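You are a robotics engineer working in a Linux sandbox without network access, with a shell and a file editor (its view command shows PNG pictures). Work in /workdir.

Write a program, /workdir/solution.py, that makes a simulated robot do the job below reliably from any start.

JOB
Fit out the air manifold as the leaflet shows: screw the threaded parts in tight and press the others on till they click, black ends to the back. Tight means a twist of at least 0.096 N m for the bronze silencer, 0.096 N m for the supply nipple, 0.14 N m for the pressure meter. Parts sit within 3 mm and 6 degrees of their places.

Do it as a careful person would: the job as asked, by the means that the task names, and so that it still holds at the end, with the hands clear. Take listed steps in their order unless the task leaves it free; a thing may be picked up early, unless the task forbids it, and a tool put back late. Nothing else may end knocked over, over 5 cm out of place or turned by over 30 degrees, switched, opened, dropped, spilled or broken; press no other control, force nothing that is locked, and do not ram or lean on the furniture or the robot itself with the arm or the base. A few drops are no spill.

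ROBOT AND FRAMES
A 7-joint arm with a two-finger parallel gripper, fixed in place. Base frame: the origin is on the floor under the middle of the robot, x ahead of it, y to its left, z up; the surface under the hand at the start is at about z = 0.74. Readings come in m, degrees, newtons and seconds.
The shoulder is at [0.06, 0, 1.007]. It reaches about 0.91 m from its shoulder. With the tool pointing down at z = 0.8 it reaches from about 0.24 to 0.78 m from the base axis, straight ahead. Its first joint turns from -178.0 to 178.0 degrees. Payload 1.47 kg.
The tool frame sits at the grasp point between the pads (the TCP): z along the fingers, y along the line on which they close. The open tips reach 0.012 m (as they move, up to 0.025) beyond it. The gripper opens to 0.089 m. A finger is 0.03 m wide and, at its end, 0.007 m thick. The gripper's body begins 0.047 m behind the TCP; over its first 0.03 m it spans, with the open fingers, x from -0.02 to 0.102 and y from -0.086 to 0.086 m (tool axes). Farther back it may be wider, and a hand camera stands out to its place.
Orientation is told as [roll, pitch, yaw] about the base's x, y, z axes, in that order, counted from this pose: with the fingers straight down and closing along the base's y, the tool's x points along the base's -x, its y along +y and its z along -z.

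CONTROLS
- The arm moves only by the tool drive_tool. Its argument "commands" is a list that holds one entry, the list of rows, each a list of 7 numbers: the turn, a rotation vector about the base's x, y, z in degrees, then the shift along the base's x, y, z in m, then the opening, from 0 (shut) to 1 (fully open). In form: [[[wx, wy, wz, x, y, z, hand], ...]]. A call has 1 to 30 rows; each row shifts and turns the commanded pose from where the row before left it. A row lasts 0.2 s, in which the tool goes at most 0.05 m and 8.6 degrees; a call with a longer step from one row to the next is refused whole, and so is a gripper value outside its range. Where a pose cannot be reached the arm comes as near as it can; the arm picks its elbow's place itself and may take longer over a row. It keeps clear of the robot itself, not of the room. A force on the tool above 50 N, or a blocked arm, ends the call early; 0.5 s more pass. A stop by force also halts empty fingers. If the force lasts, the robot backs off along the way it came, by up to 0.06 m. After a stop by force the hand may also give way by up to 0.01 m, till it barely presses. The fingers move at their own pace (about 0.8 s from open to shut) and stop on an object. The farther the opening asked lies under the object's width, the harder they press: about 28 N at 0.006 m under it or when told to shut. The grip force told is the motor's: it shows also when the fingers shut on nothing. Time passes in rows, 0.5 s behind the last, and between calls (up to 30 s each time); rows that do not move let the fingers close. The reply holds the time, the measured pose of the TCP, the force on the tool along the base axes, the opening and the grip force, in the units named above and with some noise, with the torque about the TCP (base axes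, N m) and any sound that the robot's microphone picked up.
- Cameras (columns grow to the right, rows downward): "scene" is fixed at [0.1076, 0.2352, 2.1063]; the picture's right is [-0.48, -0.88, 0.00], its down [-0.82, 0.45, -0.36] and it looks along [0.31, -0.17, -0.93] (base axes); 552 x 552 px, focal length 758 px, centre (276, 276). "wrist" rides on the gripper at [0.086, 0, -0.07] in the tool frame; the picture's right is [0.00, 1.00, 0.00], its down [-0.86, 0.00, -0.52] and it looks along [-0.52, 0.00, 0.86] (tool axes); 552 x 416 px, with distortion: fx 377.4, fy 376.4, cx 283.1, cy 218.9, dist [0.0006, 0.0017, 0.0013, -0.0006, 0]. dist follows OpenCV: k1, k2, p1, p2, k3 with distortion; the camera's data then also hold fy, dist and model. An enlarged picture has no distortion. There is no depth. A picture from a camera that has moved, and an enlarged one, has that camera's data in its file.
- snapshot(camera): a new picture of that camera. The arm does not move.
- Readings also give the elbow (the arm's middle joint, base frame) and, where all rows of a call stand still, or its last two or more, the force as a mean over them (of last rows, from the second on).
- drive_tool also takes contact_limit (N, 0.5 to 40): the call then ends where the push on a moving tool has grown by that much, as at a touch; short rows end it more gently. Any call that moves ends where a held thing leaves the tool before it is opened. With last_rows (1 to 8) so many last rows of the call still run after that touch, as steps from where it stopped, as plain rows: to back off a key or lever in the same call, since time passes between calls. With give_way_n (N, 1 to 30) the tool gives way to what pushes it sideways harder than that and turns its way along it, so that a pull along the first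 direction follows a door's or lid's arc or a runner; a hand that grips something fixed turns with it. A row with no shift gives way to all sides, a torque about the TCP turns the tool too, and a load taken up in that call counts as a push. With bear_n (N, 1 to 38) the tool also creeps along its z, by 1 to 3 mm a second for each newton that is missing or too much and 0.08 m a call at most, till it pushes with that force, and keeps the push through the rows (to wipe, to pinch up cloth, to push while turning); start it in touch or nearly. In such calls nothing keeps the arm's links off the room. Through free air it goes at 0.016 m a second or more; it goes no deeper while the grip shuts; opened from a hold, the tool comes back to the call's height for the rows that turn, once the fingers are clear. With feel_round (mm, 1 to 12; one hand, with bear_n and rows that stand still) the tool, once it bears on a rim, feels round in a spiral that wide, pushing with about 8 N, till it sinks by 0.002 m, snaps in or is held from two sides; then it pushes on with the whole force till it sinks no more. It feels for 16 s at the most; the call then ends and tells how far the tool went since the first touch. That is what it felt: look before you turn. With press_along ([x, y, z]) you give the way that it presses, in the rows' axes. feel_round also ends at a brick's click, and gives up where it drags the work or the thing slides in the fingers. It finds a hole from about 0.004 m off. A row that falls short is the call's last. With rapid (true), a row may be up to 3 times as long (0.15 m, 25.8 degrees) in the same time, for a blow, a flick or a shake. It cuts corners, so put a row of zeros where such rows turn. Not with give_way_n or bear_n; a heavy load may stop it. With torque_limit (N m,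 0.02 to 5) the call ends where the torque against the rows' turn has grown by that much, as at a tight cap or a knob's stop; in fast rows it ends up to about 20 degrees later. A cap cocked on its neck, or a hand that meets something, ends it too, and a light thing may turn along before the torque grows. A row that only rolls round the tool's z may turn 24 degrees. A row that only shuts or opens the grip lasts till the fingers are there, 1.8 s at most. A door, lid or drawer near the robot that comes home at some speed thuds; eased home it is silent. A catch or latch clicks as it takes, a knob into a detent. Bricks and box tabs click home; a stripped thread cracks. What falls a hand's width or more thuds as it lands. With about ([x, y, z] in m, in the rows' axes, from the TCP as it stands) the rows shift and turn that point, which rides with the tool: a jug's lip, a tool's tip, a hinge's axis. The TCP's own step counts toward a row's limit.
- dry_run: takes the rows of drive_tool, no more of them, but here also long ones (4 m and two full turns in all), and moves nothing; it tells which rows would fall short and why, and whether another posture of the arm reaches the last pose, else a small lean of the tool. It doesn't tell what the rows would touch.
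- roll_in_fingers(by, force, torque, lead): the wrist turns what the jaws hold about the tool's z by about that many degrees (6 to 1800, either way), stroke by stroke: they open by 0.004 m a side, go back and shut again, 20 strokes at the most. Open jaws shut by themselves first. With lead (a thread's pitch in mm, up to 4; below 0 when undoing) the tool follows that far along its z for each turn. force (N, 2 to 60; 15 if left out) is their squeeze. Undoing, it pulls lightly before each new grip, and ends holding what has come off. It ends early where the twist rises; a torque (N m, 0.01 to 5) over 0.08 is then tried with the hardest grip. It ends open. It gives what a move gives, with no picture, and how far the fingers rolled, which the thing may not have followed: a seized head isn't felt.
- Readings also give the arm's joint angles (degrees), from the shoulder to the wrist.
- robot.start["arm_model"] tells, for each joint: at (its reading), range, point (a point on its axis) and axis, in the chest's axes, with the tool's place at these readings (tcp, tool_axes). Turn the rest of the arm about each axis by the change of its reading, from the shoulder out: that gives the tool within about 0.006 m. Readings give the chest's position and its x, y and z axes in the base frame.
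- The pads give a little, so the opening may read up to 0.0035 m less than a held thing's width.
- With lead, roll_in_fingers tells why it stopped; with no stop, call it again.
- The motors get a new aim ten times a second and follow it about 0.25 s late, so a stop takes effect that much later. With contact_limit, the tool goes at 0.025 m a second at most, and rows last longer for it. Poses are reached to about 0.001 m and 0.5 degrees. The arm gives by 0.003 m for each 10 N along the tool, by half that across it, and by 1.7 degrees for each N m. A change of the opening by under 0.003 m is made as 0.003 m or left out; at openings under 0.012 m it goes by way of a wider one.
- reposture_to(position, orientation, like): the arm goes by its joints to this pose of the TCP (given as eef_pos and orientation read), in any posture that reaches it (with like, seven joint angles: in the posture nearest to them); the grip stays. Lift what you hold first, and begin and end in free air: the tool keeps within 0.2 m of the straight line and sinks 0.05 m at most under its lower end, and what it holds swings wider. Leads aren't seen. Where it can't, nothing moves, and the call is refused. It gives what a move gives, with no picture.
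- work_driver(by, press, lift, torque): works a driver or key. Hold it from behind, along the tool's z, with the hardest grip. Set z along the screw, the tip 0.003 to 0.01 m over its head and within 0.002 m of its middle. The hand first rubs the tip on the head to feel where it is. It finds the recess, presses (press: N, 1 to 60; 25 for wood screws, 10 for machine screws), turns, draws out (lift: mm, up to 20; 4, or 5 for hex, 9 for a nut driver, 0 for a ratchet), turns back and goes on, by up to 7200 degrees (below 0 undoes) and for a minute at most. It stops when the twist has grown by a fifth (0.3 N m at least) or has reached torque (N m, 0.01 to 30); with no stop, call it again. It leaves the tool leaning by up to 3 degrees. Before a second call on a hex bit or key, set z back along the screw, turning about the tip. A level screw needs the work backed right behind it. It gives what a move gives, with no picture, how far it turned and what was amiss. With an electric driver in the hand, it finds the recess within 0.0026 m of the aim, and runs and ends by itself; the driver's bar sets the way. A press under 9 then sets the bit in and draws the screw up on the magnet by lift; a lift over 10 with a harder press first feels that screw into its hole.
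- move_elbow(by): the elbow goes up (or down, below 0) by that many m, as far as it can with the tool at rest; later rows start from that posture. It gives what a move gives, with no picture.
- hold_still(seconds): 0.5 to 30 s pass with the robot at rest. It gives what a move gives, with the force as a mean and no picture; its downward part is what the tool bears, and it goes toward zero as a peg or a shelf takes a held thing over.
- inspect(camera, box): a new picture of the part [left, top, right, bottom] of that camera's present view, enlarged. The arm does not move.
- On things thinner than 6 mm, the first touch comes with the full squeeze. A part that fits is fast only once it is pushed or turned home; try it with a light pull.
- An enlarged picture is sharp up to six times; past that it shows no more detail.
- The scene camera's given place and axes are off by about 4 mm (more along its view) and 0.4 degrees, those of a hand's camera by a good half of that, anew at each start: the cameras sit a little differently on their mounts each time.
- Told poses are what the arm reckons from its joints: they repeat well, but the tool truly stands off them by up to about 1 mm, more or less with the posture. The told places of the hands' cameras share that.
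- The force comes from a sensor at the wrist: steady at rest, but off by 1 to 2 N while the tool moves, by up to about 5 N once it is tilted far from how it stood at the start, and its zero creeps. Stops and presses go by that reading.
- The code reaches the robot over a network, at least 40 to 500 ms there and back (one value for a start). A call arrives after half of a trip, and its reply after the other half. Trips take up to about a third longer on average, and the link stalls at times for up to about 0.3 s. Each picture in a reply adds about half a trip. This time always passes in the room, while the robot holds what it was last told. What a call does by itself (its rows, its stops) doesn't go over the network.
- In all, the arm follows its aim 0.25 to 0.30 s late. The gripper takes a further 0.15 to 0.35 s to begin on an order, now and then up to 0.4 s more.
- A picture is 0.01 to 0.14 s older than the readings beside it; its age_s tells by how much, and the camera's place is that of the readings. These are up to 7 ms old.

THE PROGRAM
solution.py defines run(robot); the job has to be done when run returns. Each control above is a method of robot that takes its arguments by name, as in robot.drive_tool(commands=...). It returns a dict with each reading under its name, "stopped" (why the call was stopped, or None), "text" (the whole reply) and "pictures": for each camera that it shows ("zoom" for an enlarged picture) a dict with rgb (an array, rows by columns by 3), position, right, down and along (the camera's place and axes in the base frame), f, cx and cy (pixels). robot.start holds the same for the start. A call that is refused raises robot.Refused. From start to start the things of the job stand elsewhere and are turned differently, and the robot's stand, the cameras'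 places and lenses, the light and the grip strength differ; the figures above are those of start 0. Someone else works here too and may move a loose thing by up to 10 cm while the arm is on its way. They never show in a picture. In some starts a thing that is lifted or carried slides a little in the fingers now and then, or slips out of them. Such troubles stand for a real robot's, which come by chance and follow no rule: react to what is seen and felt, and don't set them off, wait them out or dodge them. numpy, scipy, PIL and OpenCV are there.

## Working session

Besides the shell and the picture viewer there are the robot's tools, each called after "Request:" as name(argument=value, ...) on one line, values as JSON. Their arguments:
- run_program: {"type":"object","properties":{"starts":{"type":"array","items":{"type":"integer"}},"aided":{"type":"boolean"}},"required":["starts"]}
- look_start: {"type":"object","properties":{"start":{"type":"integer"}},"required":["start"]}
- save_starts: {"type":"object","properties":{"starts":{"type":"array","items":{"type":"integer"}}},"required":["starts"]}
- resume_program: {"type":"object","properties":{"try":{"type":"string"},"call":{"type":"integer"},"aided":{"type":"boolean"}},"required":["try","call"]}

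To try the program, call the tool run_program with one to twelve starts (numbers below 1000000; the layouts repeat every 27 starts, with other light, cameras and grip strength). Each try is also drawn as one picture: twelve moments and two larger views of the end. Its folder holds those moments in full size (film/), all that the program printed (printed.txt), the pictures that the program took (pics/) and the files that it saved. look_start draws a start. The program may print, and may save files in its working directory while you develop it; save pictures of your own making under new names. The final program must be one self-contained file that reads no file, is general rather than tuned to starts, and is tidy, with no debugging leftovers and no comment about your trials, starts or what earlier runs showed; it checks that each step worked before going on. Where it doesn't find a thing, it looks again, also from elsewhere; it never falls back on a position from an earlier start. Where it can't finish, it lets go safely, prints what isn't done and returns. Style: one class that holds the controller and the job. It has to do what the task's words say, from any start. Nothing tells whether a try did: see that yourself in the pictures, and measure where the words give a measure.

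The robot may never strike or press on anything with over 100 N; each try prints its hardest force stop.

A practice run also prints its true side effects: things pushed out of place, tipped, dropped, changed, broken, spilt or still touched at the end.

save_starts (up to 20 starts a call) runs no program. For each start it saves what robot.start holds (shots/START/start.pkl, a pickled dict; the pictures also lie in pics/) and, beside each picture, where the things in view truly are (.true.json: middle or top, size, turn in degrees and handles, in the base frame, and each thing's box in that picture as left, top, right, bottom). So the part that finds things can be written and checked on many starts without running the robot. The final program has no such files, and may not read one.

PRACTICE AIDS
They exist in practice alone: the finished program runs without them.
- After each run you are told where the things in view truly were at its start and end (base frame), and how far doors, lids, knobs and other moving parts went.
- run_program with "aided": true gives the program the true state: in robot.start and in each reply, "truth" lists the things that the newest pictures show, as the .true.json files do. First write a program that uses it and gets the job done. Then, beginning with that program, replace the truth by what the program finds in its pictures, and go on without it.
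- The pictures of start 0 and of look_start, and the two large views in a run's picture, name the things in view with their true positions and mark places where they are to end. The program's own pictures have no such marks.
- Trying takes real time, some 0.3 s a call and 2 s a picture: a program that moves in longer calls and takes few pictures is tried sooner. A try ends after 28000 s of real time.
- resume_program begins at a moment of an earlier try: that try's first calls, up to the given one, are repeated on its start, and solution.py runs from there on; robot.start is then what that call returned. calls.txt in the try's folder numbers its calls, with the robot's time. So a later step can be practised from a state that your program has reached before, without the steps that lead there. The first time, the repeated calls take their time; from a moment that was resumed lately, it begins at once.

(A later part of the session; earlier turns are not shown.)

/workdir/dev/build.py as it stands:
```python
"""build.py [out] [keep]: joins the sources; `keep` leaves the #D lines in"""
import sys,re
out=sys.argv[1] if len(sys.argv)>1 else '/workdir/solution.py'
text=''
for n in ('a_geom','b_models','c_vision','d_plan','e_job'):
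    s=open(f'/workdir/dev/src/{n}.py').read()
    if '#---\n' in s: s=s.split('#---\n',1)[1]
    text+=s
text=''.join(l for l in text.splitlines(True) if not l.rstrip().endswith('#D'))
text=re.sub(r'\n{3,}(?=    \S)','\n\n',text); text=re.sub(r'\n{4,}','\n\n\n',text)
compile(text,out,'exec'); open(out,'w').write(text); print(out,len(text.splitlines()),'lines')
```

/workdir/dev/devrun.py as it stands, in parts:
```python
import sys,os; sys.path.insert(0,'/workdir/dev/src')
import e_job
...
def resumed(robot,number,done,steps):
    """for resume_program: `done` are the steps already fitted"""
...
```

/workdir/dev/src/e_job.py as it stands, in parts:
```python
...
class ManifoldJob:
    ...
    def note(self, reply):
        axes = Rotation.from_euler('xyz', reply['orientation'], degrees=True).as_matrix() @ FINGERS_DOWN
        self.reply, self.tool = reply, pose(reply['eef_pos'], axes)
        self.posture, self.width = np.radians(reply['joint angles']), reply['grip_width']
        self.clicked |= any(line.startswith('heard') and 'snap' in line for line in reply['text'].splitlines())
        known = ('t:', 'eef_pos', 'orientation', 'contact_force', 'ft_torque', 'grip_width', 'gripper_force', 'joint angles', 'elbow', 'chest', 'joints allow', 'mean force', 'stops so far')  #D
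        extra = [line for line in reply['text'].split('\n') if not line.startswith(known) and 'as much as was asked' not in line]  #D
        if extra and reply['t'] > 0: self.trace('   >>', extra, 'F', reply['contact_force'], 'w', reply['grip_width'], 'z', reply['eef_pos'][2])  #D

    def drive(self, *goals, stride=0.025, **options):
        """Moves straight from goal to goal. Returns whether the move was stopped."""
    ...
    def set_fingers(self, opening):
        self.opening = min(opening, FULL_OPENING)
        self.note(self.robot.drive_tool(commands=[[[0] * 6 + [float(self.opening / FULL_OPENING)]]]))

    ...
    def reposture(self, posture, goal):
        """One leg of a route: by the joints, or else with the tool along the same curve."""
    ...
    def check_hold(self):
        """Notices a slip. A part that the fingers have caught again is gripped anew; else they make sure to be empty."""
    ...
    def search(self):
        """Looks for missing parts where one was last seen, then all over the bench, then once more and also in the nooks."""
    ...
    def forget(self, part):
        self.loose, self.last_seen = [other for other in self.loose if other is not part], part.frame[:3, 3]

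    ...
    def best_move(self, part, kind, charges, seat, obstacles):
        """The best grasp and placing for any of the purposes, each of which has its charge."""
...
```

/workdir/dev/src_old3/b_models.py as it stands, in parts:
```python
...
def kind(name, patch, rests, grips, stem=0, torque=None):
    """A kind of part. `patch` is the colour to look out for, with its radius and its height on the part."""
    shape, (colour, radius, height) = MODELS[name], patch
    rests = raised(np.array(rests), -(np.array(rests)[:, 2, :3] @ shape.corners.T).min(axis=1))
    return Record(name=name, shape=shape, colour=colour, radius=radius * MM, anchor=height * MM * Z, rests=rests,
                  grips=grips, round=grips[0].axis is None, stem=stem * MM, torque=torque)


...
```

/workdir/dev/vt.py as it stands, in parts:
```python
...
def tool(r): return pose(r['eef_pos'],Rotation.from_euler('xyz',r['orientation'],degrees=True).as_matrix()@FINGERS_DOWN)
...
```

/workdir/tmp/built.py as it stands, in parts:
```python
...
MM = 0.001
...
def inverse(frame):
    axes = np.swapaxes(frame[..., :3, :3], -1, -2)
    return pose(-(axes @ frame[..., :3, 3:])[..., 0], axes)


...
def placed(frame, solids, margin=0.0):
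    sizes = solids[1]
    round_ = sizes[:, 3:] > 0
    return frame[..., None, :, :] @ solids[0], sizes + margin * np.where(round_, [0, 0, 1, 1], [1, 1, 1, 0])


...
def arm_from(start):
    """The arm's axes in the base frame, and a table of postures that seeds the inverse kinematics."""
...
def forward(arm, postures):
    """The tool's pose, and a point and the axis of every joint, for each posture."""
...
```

```bash
cd /workdir && grep -h -i "refus" runs/024_start34/calls.txt | cut -c1-400 | head -5; grep -n "REFUSED" dev/src/e_job.py; grep -h "REFUSED" runs/02[14]*/out.txt | sed 's/, /,/g' | awk '{print $3,$4,$5,$6,$7}' | head -130
```

```text
148:            self.trace('   REFUSED', np.degrees(self.posture), np.degrees(posture), goal[:3, 3], orientation, bool(self.held))  #D
[-84.7,5.8,-0.9,142.1,-79.7,-46.4,38.1] [-47.51,21.59,0.08,114.27,-58.4,14.61,-8.22] [0.5,-0.46,0.89] [37.86,4.92,-164.09] True
[-66.3,13.0,-0.9,134.9,120.7,36.9,-147.7] [-35.63,19.51,-0.17,117.18,57.37,41.43,70.69] [0.57,-0.25,0.86] [0.09,-37.72,29.45] True
[-83.3,27.5,0.4,134.3,-63.6,-54.2,18.3] [-51.25,29.11,1.09,111.32,-46.18,7.9,-23.59] [0.5,-0.48,0.84] [33.72,7.35,-160.48] True
[65.5,17.6,5.9,145.7,80.5,-56.4,-19.8] [15.83,8.23,-0.32,134.75,59.65,-1.83,33.52] [0.6,0.08,0.89] [-37.96,-0.64,102.03] True
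[-26.1,24.0,-6.6,133.8,71.7,-46.6,-23.8] [-31.45,18.93,-3.72,129.2,60.53,-3.47,24.94] [0.47,-0.39,0.84] [-33.34,6.26,57.16] True
[-82.5,18.9,-0.1,143.5,-64.5,-50.0,18.5] [-50.8,23.99,0.24,117.17,-46.39,13.62,-17.34] [0.46,-0.47,0.84] [30.36,5.29,-168.85] True
[-85.7,23.5,2.6,134.9,-67.5,-47.2,23.2] [-54.51,24.24,1.8,116.63,-50.79,9.48,-21.42] [0.46,-0.48,0.85] [33.39,4.65,-162.06] True
[-85.8,24.0,1.3,133.5,-71.0,-48.4,24.7] [-50.61,25.28,1.24,113.82,-49.18,14.96,-12.23] [0.48,-0.47,0.85] [31.99,6.68,-170.43] True
[-69.5,20.5,-2.9,125.0,84.3,56.6,-139.1] [-30.44,27.08,-1.09,104.98,51.55,50.86,68.84] [0.62,-0.21,0.86] [0.05,-38.17,44.85] True
[-69.3,20.7,-2.2,124.8,85.4,55.5,-138.9] [-34.07,32.04,0.28,95.22,32.32,67.69,54.56] [0.57,-0.22,0.85] [0.04,-31.69,75.07] True
[65.1,18.1,6.1,145.8,79.6,-56.5,-19.3] [21.21,9.35,-1.43,134.25,59.34,-4.37,37.24] [0.6,0.11,0.89] [-38.81,-0.91,102.35] True
[-65.9,9.8,-0.8,140.2,91.5,52.5,-144.5] [-33.88,37.02,0.68,94.05,33.02,64.16,52.77] [0.58,-0.22,0.81] [0.02,-31.74,75.35] True
[-63.8,22.4,-2.9,122.4,88.8,53.3,-137.7] [-42.12,37.26,-1.05,91.0,52.69,42.23,84.52] [0.61,-0.4,0.86] [-0.15,-38.35,15.23] True
[4.4,19.4,-6.6,126.3,-128.2,-27.2,-95.5] [0.5,15.96,-3.34,119.8,-68.57,17.07,-106.72] [0.67,-0.03,0.9] [-12.7,-39.3,-8.93] True
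[77.9,30.8,0.6,137.9,84.3,-57.5,-13.2] [23.02,22.54,-6.11,122.75,61.25,-8.11,48.83] [0.66,0.08,0.86] [-39.57,-4.78,87.58] True
[-65.7,14.1,-1.9,133.8,118.5,38.2,-146.7] [-36.58,28.76,-5.78,105.89,50.21,30.16,97.97] [0.56,-0.4,0.85] [-0.15,-31.43,0.04] True
[-64.3,23.0,-2.0,121.8,88.5,53.2,-137.9] [-53.48,37.68,8.08,89.28,33.38,50.94,81.84] [0.56,-0.41,0.85] [-0.12,-31.08,29.94] True
[-58.8,13.3,-2.6,135.7,95.9,50.3,-143.2] [-53.01,43.01,8.3,86.96,33.33,48.18,80.46] [0.57,-0.41,0.81] [0.12,-30.5,30.06] True
[-62.2,16.5,-1.0,130.6,69.2,66.5,-143.4] [-38.53,30.87,0.56,99.81,51.87,46.59,75.4] [0.61,-0.31,0.86] [-0.13,-38.26,30.46] True
[-75.2,22.7,4.2,144.6,-79.0,-59.3,13.5] [-44.96,31.95,0.29,108.29,-51.44,7.73,-27.94] [0.55,-0.44,0.84] [35.33,1.48,-147.07] True
[1.0,27.0,-2.5,127.6,104.3,-60.9,-29.6] [-18.29,26.11,-2.18,118.1,75.03,-8.48,23.99] [0.58,-0.31,0.84] [-38.95,1.85,57.73] True
[-8.0,27.2,-13.7,116.6,83.8,-4.0,18.4] [-37.57,25.24,-1.95,108.56,45.79,43.99,77.48] [0.56,-0.31,0.85] [-0.12,-31.28,30.11] True
[-61.3,17.2,-1.2,129.5,69.0,66.6,-143.2] [-43.12,36.94,1.22,87.87,33.29,66.43,61.22] [0.57,-0.31,0.85] [-0.13,-31.69,60.04] True
[-59.6,12.0,-1.6,137.4,96.4,50.0,-143.6] [-37.55,25.04,-2.0,108.61,45.55,44.05,77.78] [0.56,-0.31,0.85] [-0.12,-31.17,30.02] True
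[-60.8,25.8,-0.6,116.9,90.0,49.6,-134.8] [-33.84,37.37,0.64,93.48,32.74,64.13,53.01] [0.58,-0.22,0.81] [-0.14,-31.54,75.2] True
[-9.6,23.3,-3.9,134.9,90.3,-54.6,-25.8] [-17.96,20.1,-3.42,128.28,71.04,-9.5,26.78] [0.53,-0.3,0.84] [-35.89,4.13,57.46] True
[-9.9,20.9,-11.8,125.9,83.0,-6.6,16.4] [-26.03,16.72,-3.2,121.87,51.8,35.8,79.39] [0.56,-0.21,0.85] [0.06,-31.27,30.03] True
[-61.6,16.6,-1.5,130.6,69.4,66.5,-143.7] [-25.25,32.81,0.69,94.88,41.16,66.34,58.57] [0.63,-0.12,0.86] [0.1,-38.09,74.88] True
[74.3,3.2,-1.1,146.6,74.5,-45.1,-34.1] [24.88,10.33,-0.67,127.74,54.84,9.54,13.43] [0.6,0.21,0.91] [-36.49,7.14,136.57] True
[-43.3,26.3,-0.5,115.5,61.7,72.8,-140.5] [-30.56,40.0,-4.31,84.3,48.74,58.56,73.43] [0.67,-0.26,0.86] [0.06,-37.93,45.26] True
[-63.5,17.9,-1.4,129.0,90.3,52.0,-140.0] [-30.61,39.74,-4.28,84.78,49.2,58.23,73.37] [0.67,-0.26,0.86] [0.06,-38.2,44.8] True
[-61.2,17.1,-1.6,129.6,68.9,67.2,-143.5] [-35.72,46.32,0.33,71.12,29.53,76.39,58.98] [0.63,-0.27,0.85] [0.08,-31.02,74.9] True
[-70.1,18.9,0.6,127.2,115.0,37.0,-143.9] [-36.12,19.82,-0.11,116.67,57.6,42.21,69.79] [0.57,-0.26,0.86] [-0.01,-38.23,30.1] True
[89.9,31.4,-5.1,127.6,67.5,-51.6,-20.5] [28.77,22.24,-4.24,122.13,56.72,-3.16,31.18] [0.64,0.18,0.86] [-37.36,5.0,114.93] True
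[64.8,18.2,6.1,145.6,79.8,-56.4,-19.7] [15.64,8.65,-0.32,134.6,58.91,-2.0,33.85] [0.6,0.07,0.89] [-37.81,-0.28,102.11] True
[-66.8,5.0,0.2,145.4,-48.3,-35.5,25.6] [-41.36,21.45,-0.0,114.79,-35.5,22.92,-6.38] [0.51,-0.42,0.87] [25.7,11.03,177.96] True
[-61.4,17.1,-3.1,130.2,92.4,51.5,-140.8] [-30.41,22.28,-0.48,111.03,47.04,57.73,59.26] [0.57,-0.16,0.86] [-0.1,-38.05,59.9] True
[-61.8,17.1,-2.7,130.0,92.3,51.5,-140.4] [-30.53,22.4,-0.44,111.03,47.38,57.84,58.96] [0.57,-0.16,0.86] [-0.1,-38.37,59.89] True
[-62.5,18.2,-1.1,128.6,91.8,51.2,-140.2] [-31.87,20.35,0.52,113.35,34.5,60.91,52.48] [0.53,-0.17,0.85] [-0.1,-31.24,75.12] True
[-71.7,2.9,3.1,147.0,-60.4,-39.0,30.5] [-43.95,22.93,1.32,110.85,-30.5,27.46,14.29] [0.5,-0.44,0.87] [17.75,18.57,150.72] True
[-62.6,18.6,-1.8,128.0,90.8,52.1,-139.8] [-31.79,20.18,0.5,113.47,34.41,60.77,52.71] [0.53,-0.17,0.85] [-0.1,-31.07,74.98] True
[-72.8,18.4,-3.7,128.6,83.8,57.6,-140.8] [-30.39,27.68,-0.9,104.73,52.66,50.78,67.84] [0.62,-0.21,0.86] [-0.1,-38.94,45.17] True
[-90.0,9.7,7.0,144.3,-68.9,-50.2,26.5] [-51.01,26.11,6.18,110.59,-49.11,11.85,-14.6] [0.54,-0.45,0.88] [34.41,11.09,-162.65] True
[26.2,14.5,9.0,124.1,137.3,-31.7,85.7] [39.18,16.94,5.47,118.33,75.14,10.99,103.51] [0.52,0.42,0.91] [11.34,-42.27,45.11] True
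[-60.3,17.6,-3.9,129.6,92.6,51.7,-140.5] [-30.41,22.66,-0.42,110.69,47.33,57.84,59.03] [0.58,-0.16,0.86] [-0.12,-38.34,60.02] True
[-61.5,17.3,-3.2,129.9,91.9,52.0,-140.8] [-30.45,22.61,-0.43,110.68,47.31,57.89,59.05] [0.58,-0.16,0.86] [-0.12,-38.34,60.01] True
[57.5,10.7,-0.3,134.7,140.8,-14.4,57.9] [63.05,17.06,0.05,120.98,79.81,26.08,85.89] [0.29,0.54,0.87] [13.54,-42.23,81.97] True
[-71.5,3.0,1.9,146.8,-61.4,-39.2,30.6] [-44.04,22.98,0.85,110.46,-31.37,27.33,14.71] [0.5,-0.44,0.87] [18.52,18.93,150.71] True
[-74.0,19.5,-3.4,126.7,80.9,59.5,-140.2] [-36.33,34.32,0.81,91.3,36.3,73.19,52.88] [0.58,-0.22,0.86] [0.01,-37.72,74.79] True
[-20.2,27.3,-3.6,119.0,105.5,35.8,-136.9] [-30.56,15.98,-1.8,123.43,69.7,40.79,62.28] [0.57,-0.21,0.86] [-0.02,-43.31,29.85] True
[62.8,26.7,1.3,105.9,-35.1,40.7,-92.2] [72.08,41.98,2.49,87.81,-63.46,85.02,131.88] [0.42,0.47,0.88] [-0.0,64.95,150.0] True
[44.1,25.6,-22.6,105.3,-147.4,-30.5,-41.8] [53.97,39.19,-12.03,90.92,-98.26,32.75,48.53] [0.64,0.46,0.9] [65.92,11.15,-90.71] True
[-57.3,19.6,-1.9,126.6,96.0,48.6,-139.6] [-25.61,23.23,-0.43,110.94,54.05,46.08,69.81] [0.62,-0.16,0.86] [-0.33,-37.97,45.25] True
[-56.3,19.3,-2.6,127.0,97.4,48.0,-139.9] [-25.65,23.51,-0.38,110.76,54.26,46.21,69.42] [0.62,-0.16,0.86] [-0.33,-38.14,45.49] True
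[-20.4,5.5,-4.1,144.2,54.0,-36.7,-28.3] [-26.73,19.58,0.33,117.96,40.87,18.07,10.14] [0.61,-0.27,0.87] [-29.25,9.98,104.34] True
[-50.0,10.8,-9.4,138.0,60.7,72.9,-149.4] [-29.52,33.55,1.3,91.93,27.86,72.66,48.71] [0.58,-0.17,0.85] [-0.15,-31.29,90.23] True
[-86.5,28.2,1.8,125.3,-74.0,-46.4,29.8] [-46.23,29.61,1.82,106.51,-54.3,17.79,-11.67] [0.53,-0.47,0.86] [35.41,3.52,-163.5] True
[63.7,15.5,6.1,132.5,125.1,-25.0,98.0] [67.23,20.39,4.29,119.49,69.24,19.14,112.66] [0.24,0.57,0.85] [20.12,-32.88,69.38] True
[19.0,4.3,-1.6,145.0,-65.1,-40.5,32.5] [3.88,20.02,-1.08,115.98,-42.64,20.89,-1.05] [0.67,0.02,0.88] [29.33,12.01,-135.69] True
[-67.5,27.5,-1.5,114.9,85.2,54.3,-134.9] [-36.2,34.19,0.84,91.5,36.35,73.11,52.73] [0.58,-0.21,0.86] [-0.08,-37.75,75.06] True
[40.3,15.9,23.6,119.7,148.3,-24.3,40.6] [35.11,28.54,11.38,108.11,99.35,32.67,-51.83] [0.47,0.52,0.88] [-59.88,10.16,-177.03] True
[-77.9,19.5,0.2,126.5,79.3,58.9,-139.8] [-32.48,33.95,-0.81,92.97,43.69,63.59,63.04] [0.62,-0.21,0.86] [0.01,-37.83,59.93] True
[-15.0,23.0,-11.6,136.8,78.3,-47.9,-22.8] [-20.18,19.23,-7.73,126.09,66.85,-3.07,28.71] [0.53,-0.34,0.85] [-36.41,1.54,56.38] True
[-5.3,20.9,-23.4,124.4,76.6,1.7,22.2] [-25.08,15.58,-4.09,115.41,55.34,41.72,80.45] [0.61,-0.2,0.91] [0.07,-38.25,30.18] True
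[-91.7,10.0,8.1,143.4,-70.4,-50.2,27.8] [-52.21,25.92,6.81,110.93,-49.11,11.41,-14.74] [0.53,-0.45,0.88] [34.38,11.55,-162.96] True
[-82.3,19.5,0.1,142.9,-64.4,-49.8,18.7] [-46.13,26.93,0.75,112.41,-44.78,17.2,-13.95] [0.5,-0.45,0.84] [29.85,6.05,-169.55] True
[64.6,17.7,6.9,146.2,79.9,-56.7,-19.1] [20.88,9.17,-0.99,134.3,59.44,-4.38,37.27] [0.6,0.11,0.89] [-38.94,-1.07,102.35] True
[-64.1,22.3,-2.3,122.5,88.4,52.9,-137.7] [-33.59,31.67,0.19,95.65,31.67,66.83,55.15] [0.58,-0.22,0.85] [-0.02,-30.69,75.03] True
[-61.2,24.9,-0.6,118.6,90.8,49.6,-136.0] [-30.35,27.55,-1.04,104.55,51.76,50.77,68.61] [0.62,-0.21,0.86] [-0.11,-38.3,45.09] True
[34.4,34.4,16.8,92.1,144.0,-37.2,53.6] [46.78,33.57,11.03,91.61,81.19,10.33,82.02] [0.5,0.6,0.95] [-3.49,-55.84,76.89] True
[17.0,63.1,73.7,66.9,110.7,-31.6,10.1] [58.91,32.82,5.55,91.22,18.1,57.9,110.5] [0.27,0.57,0.86] [9.9,-15.43,121.82] True
[41.5,84.4,113.2,28.0,101.2,-42.0,-47.6] [3.42,72.02,76.0,44.41,81.94,6.67,-78.41] [0.82,0.43,1.11] [-99.68,19.0,136.51] True
[19.7,86.6,112.1,69.6,70.1,-46.9,-21.8] [36.51,53.64,59.89,90.41,16.94,-6.54,-66.18] [0.21,0.77,1.01] [5.07,68.53,-73.13] True
[49.5,74.8,92.3,62.5,74.0,-50.3,-59.8] [8.87,65.96,62.57,67.19,63.4,0.83,-86.7] [0.68,0.56,0.98] [-67.37,54.6,175.59] True
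[19.5,16.0,-8.6,121.3,-139.4,-31.6,-78.6] [19.29,17.34,-5.23,111.64,-76.62,16.15,-95.77] [0.69,0.16,0.95] [-9.13,-49.15,4.09] True
[67.9,56.2,-82.7,90.6,-109.9,-34.9,-26.4] [18.65,18.74,-1.27,101.81,-14.18,63.96,-112.51] [0.59,0.12,0.91] [-9.77,-9.58,-42.49] True
[28.0,82.1,-111.9,26.2,-103.4,-75.5,50.0] [32.93,44.08,-54.75,82.47,-75.19,-24.2,-18.64] [0.82,0.05,1.03] [61.42,-28.06,-76.07] True
[47.6,3.7,0.4,135.9,-34.4,47.8,-61.3] [64.4,37.23,-3.11,103.59,-48.85,87.11,146.57] [0.43,0.29,0.83] [0.0,64.55,120.0] True
[-42.8,17.8,-1.0,124.5,52.9,71.3,-142.4] [-39.85,27.84,4.81,104.7,42.01,59.49,58.67] [0.57,-0.22,0.85] [-0.11,-37.65,59.97] True
[-74.5,21.4,-4.1,139.8,-71.9,-52.7,21.7] [-42.13,28.04,-1.37,110.59,-48.55,15.79,-12.29] [0.53,-0.44,0.84] [32.56,5.56,-165.05] True
[65.5,18.6,5.7,145.0,80.3,-56.5,-19.6] [21.49,9.81,-1.62,133.67,59.88,-4.57,36.94] [0.6,0.11,0.89] [-39.01,-0.89,102.17] True
[-34.0,66.8,6.7,56.1,66.9,51.0,-108.7] [-33.33,52.71,1.74,59.68,29.57,89.51,51.91] [0.64,-0.22,0.86] [-0.01,-37.32,89.95] True
[-78.1,10.0,5.9,143.3,-88.6,-58.6,30.0] [-43.61,25.63,2.62,111.09,-55.81,6.04,-14.86] [0.58,-0.4,0.89] [39.01,9.76,-149.5] True
[-60.7,25.3,-0.5,118.1,91.0,49.7,-135.8] [-33.52,37.03,0.64,94.02,32.82,63.5,53.44] [0.58,-0.22,0.81] [0.28,-30.88,74.57] True
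[-58.3,14.7,-0.7,122.7,38.9,35.1,91.1] [-45.28,44.58,6.85,88.56,60.21,76.84,-131.39] [0.63,-0.21,0.85] [-0.02,64.1,-120.0] True
[-70.4,20.3,-2.2,125.3,84.0,56.3,-138.9] [-30.71,27.05,-1.07,104.97,51.69,51.15,68.43] [0.62,-0.21,0.86] [-0.01,-38.41,45.05] True
[-26.5,7.3,-4.1,141.7,47.8,-33.8,-26.3] [-29.83,20.58,-2.29,117.36,45.6,15.1,18.33] [0.58,-0.33,0.87] [-32.2,6.19,86.55] True
[52.0,11.3,8.6,128.4,137.0,-30.9,85.8] [56.38,14.87,5.25,121.21,74.88,11.71,103.57] [0.37,0.52,0.9] [11.5,-41.27,62.67] True
[-8.8,23.4,-4.7,134.6,90.3,-54.4,-26.0] [-17.5,19.8,-3.78,128.57,70.89,-9.42,26.81] [0.53,-0.3,0.84] [-35.9,4.22,57.7] True
[-33.5,22.2,14.1,120.5,99.1,-14.6,-5.2] [-26.01,16.12,-3.2,122.48,51.61,35.71,79.46] [0.56,-0.21,0.85] [-0.03,-31.17,30.11] True
[-76.0,61.6,74.5,88.6,136.2,-49.6,-32.4] [-27.02,22.26,-1.36,120.62,56.43,32.54,74.11] [0.57,-0.21,0.81] [-0.2,-31.07,30.2] True
[-42.9,9.2,0.8,140.6,68.1,66.4,-147.1] [-33.93,31.66,0.19,95.44,31.8,67.41,54.91] [0.57,-0.22,0.85] [0.03,-31.06,75.05] True
[-68.5,20.9,-3.3,124.5,84.9,56.3,-138.7] [-33.99,31.74,0.21,95.35,31.89,67.54,54.8] [0.57,-0.22,0.85] [0.03,-31.2,75.09] True
[-64.9,10.2,-2.6,139.8,90.9,53.4,-144.3] [-34.07,36.81,0.65,94.15,33.07,64.26,52.84] [0.58,-0.22,0.81] [0.18,-31.64,74.89] True
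[-58.4,7.6,1.6,141.6,-45.7,-33.6,25.5] [-32.24,21.93,1.65,114.87,-40.06,21.81,-12.71] [0.58,-0.32,0.86] [28.3,6.98,-161.64] True
[38.1,6.8,-1.8,130.0,-23.8,59.7,-41.6] [83.64,39.02,-2.74,92.34,-55.98,87.13,135.01] [0.34,0.47,0.88] [-0.0,64.68,150.0] True
[49.2,30.7,1.3,94.8,-17.6,74.7,-33.2] [69.63,46.33,-0.26,86.99,-44.4,96.79,145.44] [0.39,0.37,0.83] [-0.0,64.36,120.0] True
[-71.8,8.9,0.1,138.8,-66.4,-39.6,34.9] [-44.28,25.77,0.04,106.46,-34.08,27.45,16.95] [0.5,-0.47,0.88] [20.47,20.2,150.19] True
[-64.5,23.1,-2.0,121.2,87.7,53.2,-137.0] [-36.16,24.65,-0.05,106.3,32.21,65.31,50.64] [0.53,-0.21,0.85] [-0.09,-31.29,75.21] True
[-77.1,18.6,-0.8,127.7,80.1,58.9,-140.5] [-30.34,21.98,-0.5,111.4,46.85,57.75,59.49] [0.57,-0.16,0.86] [0.18,-37.91,59.74] True
[1.2,7.5,-3.9,136.7,-138.5,-39.6,-113.6] [11.47,11.4,-3.53,122.41,-74.18,8.74,-117.57] [0.65,0.12,0.93] [-19.62,-40.89,23.83] True
[51.4,34.8,1.1,88.0,-17.6,77.1,-36.0] [69.67,46.24,-0.25,86.99,-44.36,96.85,145.4] [0.39,0.37,0.83] [0.0,64.31,120.0] True
[-43.8,29.1,-4.5,113.4,-87.2,-16.3,13.3] [-30.63,33.22,-1.79,94.36,-43.33,41.65,4.93] [0.58,-0.42,0.87] [33.64,3.71,174.63] True
[-61.4,17.5,-3.2,129.5,91.9,51.8,-140.4] [-31.81,19.73,0.45,113.83,34.2,60.95,52.99] [0.53,-0.17,0.85] [0.16,-30.98,74.77] True
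[-33.0,36.6,-1.5,92.9,55.7,35.8,88.1] [-60.86,23.3,-1.02,119.41,81.96,44.93,-129.96] [0.43,-0.44,0.84] [0.33,51.1,-178.14] True
[-30.5,24.9,26.8,105.9,152.2,-28.9,26.8] [-42.26,30.07,12.31,106.37,103.96,28.34,-59.9] [0.66,-0.3,0.88] [-58.75,15.64,104.36] True
[26.9,26.9,-11.3,110.2,-143.1,-24.3,-54.2] [20.4,25.76,-5.77,102.27,-81.22,23.36,-80.46] [0.74,0.15,0.94] [-3.84,-53.44,-11.35] True
[61.1,70.6,-88.2,76.5,-110.2,-39.0,-2.1] [13.9,24.63,-0.24,94.33,-19.35,71.02,-106.72] [0.61,0.06,0.91] [-15.8,-12.98,-49.85] True
[28.9,91.9,-127.9,34.7,-92.9,-51.8,54.8] [14.14,63.68,-65.87,70.81,-73.07,15.74,100.25] [0.79,-0.37,1.04] [87.4,59.18,-151.79] True
[53.5,87.0,-107.2,89.2,-94.3,-33.0,46.9] [37.96,42.4,-51.8,103.75,-52.99,7.63,-36.65] [0.75,-0.09,0.9] [45.35,-35.97,-100.84] True
[40.6,84.6,-98.3,73.9,-101.4,-44.3,54.6] [25.78,-10.65,12.36,118.8,-20.15,56.62,-121.1] [0.48,0.26,1.06] [-0.02,-25.12,-11.71] True
[86.6,55.3,-103.1,81.1,-127.5,-81.0,8.3] [33.68,21.85,-0.22,124.64,-50.13,23.03,-89.87] [0.52,0.28,0.79] [-0.02,-25.12,-11.71] True
[25.6,10.0,0.6,136.4,96.6,-56.5,-40.2] [-0.82,19.68,0.11,123.69,75.07,-15.37,25.37] [0.63,-0.14,0.88] [-42.65,4.5,72.04] True
[2.4,19.7,-3.4,123.9,74.6,-14.5,26.4] [-27.64,29.62,0.12,110.82,53.69,25.42,90.84] [0.62,-0.26,0.81] [-0.3,-30.9,15.22] True
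[76.4,23.2,1.0,135.3,59.8,-46.3,-22.1] [21.96,25.82,-0.3,114.66,51.26,10.74,21.94] [0.65,0.21,0.85] [-33.56,2.65,130.67] True
[-78.9,13.7,3.1,135.0,82.3,56.6,-142.8] [-40.33,24.72,-0.87,108.76,53.54,46.83,70.67] [0.57,-0.31,0.86] [-0.01,-37.91,30.08] True
[36.9,-2.9,9.5,146.3,-43.9,30.7,-84.0] [63.07,25.03,-3.17,114.14,-50.52,87.75,144.92] [0.42,0.25,0.88] [-0.0,64.71,120.0] True
[53.9,17.2,0.2,147.8,61.6,-51.0,-15.3] [3.95,17.77,-0.16,121.6,46.45,13.41,23.73] [0.66,0.03,0.87] [-32.49,2.82,116.33] True
```

```bash
cd /workdir && cat dev/devrun.py | sed -n 20,70p; cat tmp/stub.py; awk '$0 ~ /8(69|7[0-9])\.[0-9]/' runs/024_start34/calls.txt | cut -c1-250 | head -20; head -3 runs/024_start34/calls.txt | cut -c1-200
```

```text
def resumed(robot,number,done,steps):
    """for resume_program: `done` are the steps already fitted"""
    class R:
        def __getattr__(s,n): return getattr(robot,n)
    first=pickle.load(open(f'/workdir/shots/{number}/start.pkl','rb'))
    r=R(); r.start={**first,**{k:v for k,v in robot.start.items() if k not in ('pictures','arm_model','chest position','chest axes')}}
    class D(Dev):
        def survey(self):
            self.opening=self.width
            self.back_off()
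            super().survey()
            for i in done:
                n,x,y=STEPS[i]; self.fitted.append(Record(kind=KINDS[n],frame=site_on(self.manifold,x,y),floor=0,known=True))
            names=[n for i,(n,_,_) in enumerate(STEPS) if i not in done]; keep=[]
            for p in self.loose:
                if p.kind.name in names and self.has_room(p): names.remove(p.kind.name); keep.append(p)
            self.loose=keep
    go(r,steps,cls=D)
import sys; sys.path.insert(0,'/workdir/dev')
import devrun
def run(robot):
    devrun.go(robot)
350 869.5 s drive_tool
351 872.6 s drive_tool
352 873.9 s reposture_to
353 878.7 s drive_tool
1 3.0 s reposture_to
2 5.2 s reposture_to
3 6.3 s hold_still
```

```bash
cd /workdir && ls shots | tr '\n' ' ' && cat > solution.py <<'E'
import sys; sys.path.insert(0,'/workdir/dev/src')
from d_plan import *
def run(robot):
    arm=arm_from(robot.start)
    now=np.radians(robot.start['joint angles']); print('start',np.round(robot.start['joint angles'],1))
    def leg(p):
        nonlocal now
        goal=forward(arm,p[None])[0][0]
        o=Rotation.from_matrix(goal[:3,:3]@FINGERS_DOWN).as_euler('xyz',degrees=True)
        try:
            r=robot.reposture_to(position=goal[:3,3].tolist(),orientation=o.tolist(),like=np.degrees(p).tolist())
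            now=np.radians(r['joint angles']); print('  ok',r['t'],np.round(np.degrees(p)),np.round(np.degrees(now-p),1),r['stopped'],r['grip_width']); return True
        except robot.Refused as e:
            print('  refused',np.round(np.degrees(now)),np.round(np.degrees(p)),np.round(goal[:3,3],3),e); return False
    def go(p,depth=0):
        if not leg(p) and depth<3:
            go((now+p)/2,depth+1); go(p,depth+1)
    A=now.copy()
    go(np.radians([46.78,33.57,11.03,91.61,81.19,10.33,82.02]))
    go(np.radians([58.91,32.82,5.55,91.22,18.1,57.9,110.5]))
    print('second')
    go(np.radians([30,10,0,100,40,40,0]))
    go(np.radians([1.0,20.0,-2.5,115,104.3,-60.9,-29.6]))
    go(np.radians([-18.29,20,-2.18,110,75.03,-8.48,23.99]))
    print('third')
    go(np.radians([-20,10,-1.6,110,69,66.5,-100]))
    go(np.radians([-20,10,-1.6,110,69,66.5,-143.5]))
    go(np.radians([-10,15,0.3,100,30,76,59]))
E
```

```text
0 1 10 11 12 13 14 15 16 17 18 19 2 20 21 22 23 24 25 26 3 4 5 6 7 8 9 
```

Request:
resume_program(try="024_start34", call=352, aided=true)

```text
start 34: the program ran to its end; ended at 905 s after 20 calls; force stops 0; side effects: vb red is still touched; picture: runs/025_start34/film.png
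truly, at the start (base frame, m): red solenoid valve middle [0.504, 0.353, 0.752], turned -164.0 degrees; green solenoid valve middle [0.46, 0.2, 0.752], turned -125.0 degrees; blue solenoid valve middle [0.614, 0.42, 0.752], turned -32.0 degrees; blanking plate middle [0.513, 0.453, 0.749], turned 112.0 degrees; hose fitting middle [0.729, -0.1, 0.748], turned -78.0 degrees; hose fitting middle [0.477, -0.142, 0.748], turned 65.0 degrees; hose fitting middle [0.818, -0.227, 0.748], turned 107.0 degrees; port stopper middle [0.405, -0.258, 0.748], turned -155.0 degrees; bronze silencer middle [0.709, -0.174, 0.749], turned -169.0 degrees; bronze silencer middle [0.481, -0.05, 0.749], turned 104.0 degrees; supply nipple middle [0.592, -0.393, 0.75], turned -35.0 degrees; pressure meter middle [0.696, -0.343, 0.759], turned 116.0 degrees; regulator cap middle [0.727, 0.168, 0.752], turned -139.0 degrees
truly, at the end (base frame, m): red solenoid valve middle [0.582, 0.021, 0.957], turned -107.0 degrees; green solenoid valve middle [0.46, 0.2, 0.752], turned -125.0 degrees; blue solenoid valve middle [0.614, 0.42, 0.752], turned -32.0 degrees; blanking plate middle [0.513, 0.453, 0.749], turned 112.0 degrees; port stopper middle [0.405, -0.258, 0.748], turned -155.0 degrees; bronze silencer middle [0.578, -0.06, 0.79], turned -135.0 degrees; supply nipple middle [0.615, -0.091, 0.789], turned 89.0 degrees; pressure meter middle [0.585, 0.172, 0.786], turned 161.0 degrees; regulator cap middle [0.648, 0.17, 0.788], turned -134.0 degrees; valve block leaflet middle [0.908, 0.036, 0.873], turned -95.0 degrees
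start [ 34.   34.5  17.3  91.9 143.8 -37.5  53.9]
  refused [ 34.  34.  17.  92. 144. -38.  54.] [47. 34. 11. 92. 81. 10. 82.] [0.495 0.603 0.948] it found no way there; nothing moved
  ok 876.4 [ 40.  34.  14.  92. 112. -14.  68.] [-1.6  0.3  2.  -0.2 -0.8 -0.7  0. ] None 0.0622
  refused [ 39.  34.  16.  92. 112. -14.  68.] [47. 34. 11. 92. 81. 10. 82.] [0.495 0.603 0.948] it found no way there; nothing moved
  ok 877.7 [43. 34. 14. 92. 96. -2. 75.] [-0.7  0.1  0.8 -0.1 -0.1 -0.2 -0.4] None 0.0622
  ok 878.9 [47. 34. 11. 92. 81. 10. 82.] [-1.   0.1  1.4 -0.  -0.7 -0.3  0.2] None 0.0622
  ok 881.1 [ 59.  33.   6.  91.  18.  58. 110.] [-0.1 -0.2  0.2  0.3 -0.3 -0.3  0.1] None 0.0622
second
  ok 884.1 [ 30.  10.   0. 100.  40.  40.   0.] [-2.6  0.   2.8 -0.1 -1.  -0.1  0.8] None 0.0622
  refused [ 27.  10.   3. 100.  39.  40.   1.] [  1.  20.  -2. 115. 104. -61. -30.] [ 0.495 -0.255  0.999] it found no way there; nothing moved
  ok 886.4 [ 14.  15.   0. 107.  72. -11. -14.] [ 0.1 -0.1 -0.2  0.8 -3.7 -0.2  4. ] None 0.0622
  refused [ 14.  15.  -0. 108.  68. -11. -10.] [  1.  20.  -2. 115. 104. -61. -30.] [ 0.495 -0.255  0.999] it found no way there; nothing moved
  ok 888.8 [  8.  17.  -1. 112.  86. -36. -20.] [ 0.8  0.2 -0.8 -0.2  0.3  0.1  0.1] None 0.0622
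  ok 890.2 [  1.  20.  -2. 115. 104. -61. -30.] [ 0.  -0.1  0.  -0.2  0.2  0.  -0.2] None 0.0622
  refused [  1.  20.  -2. 115. 104. -61. -30.] [-18.  20.  -2. 110.  75.  -8.  24.] [ 0.64  -0.33   0.977] it found no way there; nothing moved
  ok 892.5 [ -9.  20.  -2. 112.  90. -35.  -3.] [ 0.2 -0.1 -0.3  0.2 -0.2  0.1  0.2] None 0.0622
  ok 894.0 [-18.  20.  -2. 110.  75.  -8.  24.] [-0.6  0.1  0.9 -0.2  0.8 -0.3 -1.1] None 0.0622
third
  ok 897.3 [ -20.   10.   -2.  110.   69.   66. -100.] [-3.5 -0.1  3.9  0.2 -0.6 -0.7  0. ] None 0.0622
  ok 899.0 [ -20.   10.   -2.  110.   69.   66. -144.] [-4.5  0.1  4.9 -0.1 -0.8 -0.6  0.4] None 0.0622
  refused [ -24.   10.    3.  110.   68.   66. -143.] [-10.  15.   0. 100.  30.  76.  59.] [0.581 0.023 0.972] it found no way there; nothing moved
  ok 902.2 [-17.  13.   2. 105.  49.  71. -42.] [ 0.6 -0.  -0.6  0.3  0.3 -0.2 -0.2] None 0.0622
  ok 905.1 [-10.  15.   0. 100.  30.  76.  59.] [ 3.1  0.  -3.5  0.1  0.8  0.2 -0.5] None 0.0622
```

```bash
cd /workdir && python3 - <<'E'
import glob,re
for f in sorted(glob.glob('runs/024*/out.txt')):
    out=[];
    for l in open(f):
        if '=====' in l: out.append('| '+l.split()[2][:3])
        m=re.search(r"fingers rolled: (-?[\d.]+).*strokes: (\d+)(.*?)\]",l)
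        if m: out.append(m[1]+('T' if 'twist' in m[3] else ''))
        m=re.search(r" proud (\S+)",l)
        if m: out.append('p'+m[1])
    s=' '.join(out); print(f[5:16],s[:s.index('| cap')])
E
```

```text
024_start30 | met 1084.0T p0.95 | sil 1030.0 62.0T p1.0 | sil 1050.0 49.0T p1.0 | nip 1091.0T p0.82 
024_start31 | met 1077.0T p0.86 | sil 1040.0 30.0T p1.0 | sil 1072.0T p0.94 | nip 1040.0 26.0T p0.76 
024_start32 | met 1082.0T p0.95 | sil 1040.0 58.0T p1.0 | sil 1010.0 82.0T p1.0 | nip 1060.0 1.0T p0.77 
024_start33 | met 1082.0T p0.92 | sil 1030.0 60.0T p1.0 | sil 1010.0 85.0T p1.0 | nip 1058.0T p0.75 
024_start34 | met 1070.0T p0.88 | sil 1030.0 63.0T p0.99 | sil 1010.0 85.0T p1.0 | nip 980.0 85.0T p0.64 
024_start35 | met 1082.0T p0.91 | sil 1030.0 21.0T p1.0 | sil 1020.0 63.0T p0.99 | nip 1100.0T p0.65 
024_start38 | met 1069.0T p0.94 | sil 1000.0 85.0T p1.0 | sil 1010.0 63.0T p0.99 | nip 1077.0T p0.74 
024_start45 | met 950.0 114.0T p0.96 | sil 1089.0T p0.95 | sil 1089.0T p1.0 | nip 1064.0T p0.6 
024_start46 | met 980.0 85.0T p0.95 | sil 1050.0 47.0T p0.91 | sil 1000.0 85.0T p1.0 | nip 1090.0T p0.65 
024_start47 | met 1040.0 31.0T p0.96 | sil 1099.0T p1.0 | sil 1115.0T p1.0 | nip 1063.0T p0.82 
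024_start48 | met 1030.0 40.0T p0.91 | sil 1030.0 62.0T p1.0 | sil 1063.0T p0.98 | nip 1057.0T p0.7 
024_start49 | met 930.0 134.0T p0.89 | sil 1064.0T p0.99 | sil 1040.0 58.0T p1.0 | nip 1080.0T p0.58 
```

```bash
cd /workdir/dev && grep -n "def reposture" -A22 src/e_job.py; grep -n "def put_down" -A18 src/e_job.py; grep -n "def plan" -A14 src/e_job.py;  grep -n "def see_site" -A10 src/e_job.py
```

```text
140:    def reposture(self, posture, goal):
141-        """One leg of a route: by the joints, or else with the tool along the same curve."""
142-        orientation = Rotation.from_matrix(goal[:3, :3] @ FINGERS_DOWN).as_euler('xyz', degrees=True)
143-        try:
144-            self.note(self.robot.reposture_to(position=goal[:3, 3].tolist(), orientation=orientation.tolist(),
145-                                              like=np.degrees(posture).tolist()))
146-            self.aim = self.tool if self.reply['stopped'] else goal
147-        except self.robot.Refused:
148-            self.trace('   REFUSED', np.degrees(self.posture), np.degrees(posture), goal[:3, 3], orientation, bool(self.held))  #D
149-            curve = np.linspace(self.posture, posture, int(np.abs(posture - self.posture).max() / 0.25) + 2)
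150-            self.drive(*forward(self.arm, curve)[0][1:-1], goal)
151-        if np.abs(self.posture - posture).max() > 0.35: self.trace('   POSTURE OFF', np.degrees(posture), np.degrees(self.posture - posture))  #D
152-        self.check_hold()
153-        if self.reply['stopped'] or np.linalg.norm((self.tool - goal)[:3, 3]) > 0.02:
154-            raise RuntimeError('the arm was stopped on its way')
155-
156-    def travel(self, posture, goal):
157-        """Goes to a pose, in that posture."""
158-        corners = self.route(posture)
159-        stops = np.concatenate([np.linspace(a, b, int(np.abs(a - b)[:6].max() / 1.2) + 2)[1:] for a, b in zip(corners, corners[1:])])
160-        for stop, tool in zip(stops, [*forward(self.arm, stops)[0][:-1], goal]):
161-            self.reposture(stop, tool)
162-        self.note(self.robot.hold_still(seconds=0.5))
474:    def put_down(self, purpose, placing):
475-        """Leaves the held part in a hole of the holder, or on the bench."""
476-        if purpose == 'stand' and self.held.kind.stem and placing.site[2, 3] > self.level + 0.015:
477-            frame = self.enter(purpose, placing, (HOLDER, self.holder))
478-        else:
479-            frame, goal = placing.frame, placing.frame @ self.held.hand
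480-            self.travel(placing.posture, raised(goal, 0.025))
481-            self.lower(goal[2, 3] - 4 * MM)
482-            self.trace('   bench', bool(self.reply['stopped']), (self.tool - goal)[:3, 3] / MM, self.reply['contact_force'])  #D
483-            if self.tool[2, 3] > goal[2, 3] + 0.013:
484-                raise RuntimeError('something lies in the way')
485-        part = self.let_go()
486-        part.frame, part.floor, part.known = frame, placing.site[2, 3], purpose == 'stand'
487-        self.loose.insert(0, part)
488-        self.rise()
489-
490-    def put_aside(self):
491-        """Leaves the held part wherever that can be done safely."""
492-        held, obstacles, near = self.held, self.obstacles(), self.tool[:3, 3]
384:    def plan(self, part, seat, lays):
385-        """The next move for a part: fitting it if it stands, else standing it up, else laying it where that can be done."""
386-        obstacles = self.obstacles(part)
387-        charges = dict(stand=4, lay=6 + 4 * lays) if seat is None else dict(fit=0, stand=4, lay=6 + 4 * lays)
388-        rough = roughly(part.kind, part.frame)
389-        move = (self.best_move(part, part.kind, charges, seat, obstacles)
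390-                or self.best_move(part, rough, dict(lay=0), seat, obstacles)
391-                or self.best_move(part, rough, dict(lay=0), seat, placed(np.eye(4), obstacles, -3 * MM)))
392-        if move: self.trace('plan', part.kind.name, move.purpose, 'ROUGH' * (move.kind is rough), 'w', move.grasp.width / MM, 'theta', angle(move.grasp.hand[:3, 2], -Z), 'lean', angle(move.grasp.tool[:3, 2], -Z), 'costs', move.grasp.cost, move.placing.cost, 'early', move.placing.early / MM)  #D
393-        return move
394-
395-    def best_move(self, part, kind, charges, seat, obstacles):
396-        """The best grasp and placing for any of the purposes, each of which has its charge."""
397-        best = None
398-        for purpose, charge in charges.items():
535:    def see_site(self, view, site, fixture, part):
536-        """Corrects a place on a fixture by what a close view shows round the part."""
537-        others = joined([solids_of(other, MM) for other in self.fitted + self.loose + [part]])
538-        local = fit(*fixture, [view], (1.5, 1.5, 0.7, 0.1, 0.1, 0.3), (2, 1.2, 0.8), others=others)
539-        moved = local.frame @ inverse(fixture[1]) @ site
540-        self.trace('   site share', local.share, (moved - site)[:3, 3] / MM)  #D
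541-        self.keep('site', view, (part.kind.shape, part.frame), (fixture[0], local.frame))  #D
542-        return moved
543-
544-    def aligned(self, site):
545-        """The tool's pose that seats the held part at a site; a round part keeps the way it is turned."""
```

```bash
cd /workdir/dev && python3 - <<'E'
def sub(f,a,b):
    s=open(f).read(); assert s.count(a)==1,(f,a,s.count(a)); open(f,'w').write(s.replace(a,b))
F='src/e_job.py'
sub(F,'''    def reposture(self, posture, goal):
        """One leg of a route: by the joints, or else with the tool along the same curve."""
''','''    def reposture(self, posture, goal, splits=3):
        """One leg of a route, by the joints. A leg that is refused is taken in halves, and a short one with the tool."""
''')
sub(F,'''            self.trace('   REFUSED', np.degrees(self.posture), np.degrees(posture), goal[:3, 3], orientation, bool(self.held))  #D
            curve = np.linspace(self.posture, posture, int(np.abs(posture - self.posture).max() / 0.25) + 2)
            self.drive(*forward(self.arm, curve)[0][1:-1], goal)
''','''            if splits and np.abs(posture - self.posture).max() > 0.1:
                halfway = (self.posture + posture) / 2
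                self.reposture(halfway, forward(self.arm, halfway[None])[0][0], splits - 1)
                self.reposture(posture, goal, splits - 1)
            else:
                self.trace('   REFUSED', np.degrees(self.posture), np.degrees(posture), goal[:3, 3], orientation, bool(self.held))  #D
                self.drive(goal)
''')
sub(F,'''        if purpose == 'stand' and self.held.kind.stem and placing.site[2, 3] > self.level + 0.015:
''','''        in_hole = purpose == 'stand' and self.held.kind.stem and placing.site[2, 3] > self.level + 0.015
        if in_hole:
''')
sub(F,"placing.site[2, 3], purpose == 'stand'\n","placing.site[2, 3], in_hole\n")
s=open(F).read()
a=s.index("        move = (self.best_move(part, part.kind, charges"); b=s.index("    def best_move")
trace=[l for l in s[a:b].split('\n') if l.endswith('#D')][0].replace("'ROUGH' * (move.kind is rough)","'ROUGH' * (move.kind is not part.kind)")
s=s[:a]+'''        return (self.best_move(part, part.kind, charges, seat, obstacles)
                or self.best_move(part, rough, dict(lay=0), seat, obstacles)
                or self.best_move(part, rough, dict(lay=0), seat, placed(np.eye(4), obstacles, -3 * MM)))

'''+s[b:]
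open(F,'w').write(s)
sub(F,'''            if move:
                return move
        self.forget(first)''','    '+trace+'''
            if move:
                return move
        self.forget(first)''')
sub(F,'''        moved = local.frame @ inverse(fixture[1]) @ site
        self.trace('   site share', local.share, (moved - site)[:3, 3] / MM)  #D
''','''        self.trace('   site share', local.share, (local.frame @ inverse(fixture[1]) @ site - site)[:3, 3] / MM)  #D
''')
sub(F,"        return moved\n","        return local.frame @ inverse(fixture[1]) @ site\n")
E
grep -n "move.kind\|\.kind = " src/e_job.py; grep -n "'shade'" src/*.py; cd .. && python3 dev/build.py tmp/built.py
```

```text
382:            if move: self.trace('plan', part.kind.name, move.purpose, 'ROUGH' * (move.kind is not part.kind), 'w', move.grasp.width / MM, 'theta', angle(move.grasp.hand[:3, 2], -Z), 'lean', angle(move.grasp.tool[:3, 2], -Z), 'costs', move.grasp.cost, move.placing.cost, 'early', move.placing.early / MM)  #D
417:                        best.kind = kind  #D
707:                move = self.next_move(kind, seat, lays)
src/b_models.py:23:    return turned('shade', diameter, (z - 0.05, z + 0.05), x, y, sides=16)
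src/c_vision.py:33:    if colour == 'shade':
src/c_vision.py:50:    return change * (light > 0) if colour == 'shade' else change
src/c_vision.py:55:    alike = 0 if colour in ('shade', 'metal', 'grey') else likeness(colour, outer)
tmp/built.py 1621 lines
```

```bash
cd /workdir && sed -n 1,10p dev/devrun.py && cat >> dev/devrun.py <<'E'
class Clumsy(Dev):
    """practice only: lets parts fall on the way, to exercise the recovery"""
    chance=0.16
    def do_step(self,*a):
        self.drops=0
        if not hasattr(self,'rng'): self.rng=np.random.default_rng(self.number+self.seed)
        return super().do_step(*a)
    def reposture(self,posture,goal,splits=3):
        if self.held and splits==3 and self.drops<1 and np.abs(posture-self.posture).max()>0.1 and self.rng.random()<self.chance*(1.0 if self.held.kind.stem else 1.6):
            self.drops+=1
            mid=self.posture+self.rng.uniform(0.1,1)*(posture-self.posture)
            super().reposture(mid,forward(self.arm,mid[None])[0][0],2)
            self.trace('DROP',self.held.kind.name,self.tool[:3,3])
            op=self.opening; self.set_fingers(self.width+7*MM); self.set_fingers(op); self.check_hold()
        super().reposture(posture,goal,splits)
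E
cat > tmp/stub_clumsy.py <<'E'
import sys; sys.path.insert(0,'/workdir/dev')
import devrun
def run(robot):
    devrun.Clumsy.seed=1000
    devrun.go(robot,cls=devrun.Clumsy)
E
cp tmp/stub_clumsy.py solution.py; cd dev; python3 -c "import devrun"; df -h /workdir | tail -1; du -sh ../runs
```

```text
import sys,os; sys.path.insert(0,'/workdir/dev/src')
import e_job
from e_job import *
import traceback
class Dev(ManifoldJob):
    n=0
    def keep(self,tag,view,*items):
        self.n+=1; os.makedirs('k',exist_ok=True)
        t=self.reply['t']
        pickle.dump((Record(**{**vars(view),'rgb':np.uint8(view.rgb.clip(0,255)+.5)}),[([k for k,v in {**MODELS,'M':MANIFOLD,'H':HOLDER}.items() if v is s][0],f) for s,f in items],self.tool),open(f'k/{t:07.1f}_{self.n:03d}_{tag}.pkl','wb'))
/dev/vda        252G  8.5G   73G  11% /
7.1G	../runs
```

```bash
cd /workdir && python3 - <<'E'
s=open('dev/devrun.py').read(); open('dev/devrun.py','w').write(s[:s.index('class Clumsy')])
E
rm tmp/stub_clumsy.py; awk '$2>1240 && $2<1250' runs/024_start47/calls.txt; cat > solution.py <<'E'
import sys; sys.path.insert(0,'/workdir/dev')
import devrun
def run(robot):
    devrun.resumed(robot,47,[0,1,2,3],[4,5,6])
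E
```

```text
516 1241.2 s drive_tool
517 1243.5 s drive_tool
518 1245.5 s drive_tool
519 1247.8 s drive_tool
520 1249.1 s reposture_to
```

Request:
save_starts(starts=[47])

```text
shots/47: start.pkl, pics/000_scene.true.json, pics/000_wrist.true.json
```

Request:
resume_program(try="024_start47", call=518, aided=true)

```text
start 47: the program ran to its end; ended at 1590 s after 226 calls; force stops 0; side effects: none; picture: runs/027_start47/film.png
truly, at the start (base frame, m): red solenoid valve middle [0.609, 0.362, 0.752], turned -80.0 degrees; green solenoid valve middle [0.516, 0.227, 0.752], turned -142.0 degrees; blue solenoid valve middle [0.644, 0.249, 0.752], turned 138.0 degrees; blanking plate middle [0.504, 0.054, 0.749], turned 168.0 degrees; hose fitting middle [0.62, -0.437, 0.748], turned 38.0 degrees; hose fitting middle [0.543, -0.071, 0.748], turned -48.0 degrees; hose fitting middle [0.692, -0.249, 0.763], turned -44.0 degrees; port stopper middle [0.498, -0.109, 0.748], turned -91.0 degrees; bronze silencer middle [0.703, -0.479, 0.749], turned -179.0 degrees; bronze silencer middle [0.766, -0.087, 0.749], turned 164.0 degrees; supply nipple middle [0.57, -0.361, 0.75], turned 137.0 degrees; pressure meter middle [0.742, -0.26, 0.759], turned -107.0 degrees; regulator cap middle [0.796, 0.358, 0.752], turned 144.0 degrees
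truly, at the end (base frame, m): red solenoid valve middle [0.685, 0.063, 0.801], turned -90.0 degrees; green solenoid valve middle [0.685, 0.021, 0.801], turned -90.0 degrees; blue solenoid valve middle [0.644, 0.249, 0.752], turned 138.0 degrees; blanking plate middle [0.504, 0.054, 0.749], turned 168.0 degrees; hose fitting middle [0.62, -0.437, 0.748], turned 38.0 degrees; hose fitting middle [0.543, -0.071, 0.748], turned -48.0 degrees; hose fitting middle [0.692, -0.249, 0.763], turned -44.0 degrees; port stopper middle [0.498, -0.109, 0.748], turned -91.0 degrees; bronze silencer middle [0.628, -0.11, 0.79], turned 91.0 degrees; bronze silencer middle [0.702, -0.11, 0.79], turned 122.0 degrees; supply nipple middle [0.65, -0.318, 0.768], turned 178.0 degrees; pressure meter middle [0.635, 0.122, 0.786], turned -66.0 degrees; regulator cap middle [0.698, 0.12, 0.788], turned -2.0 degrees; valve block leaflet middle [0.948, 0.03, 0.873], turned -100.0 degrees
```

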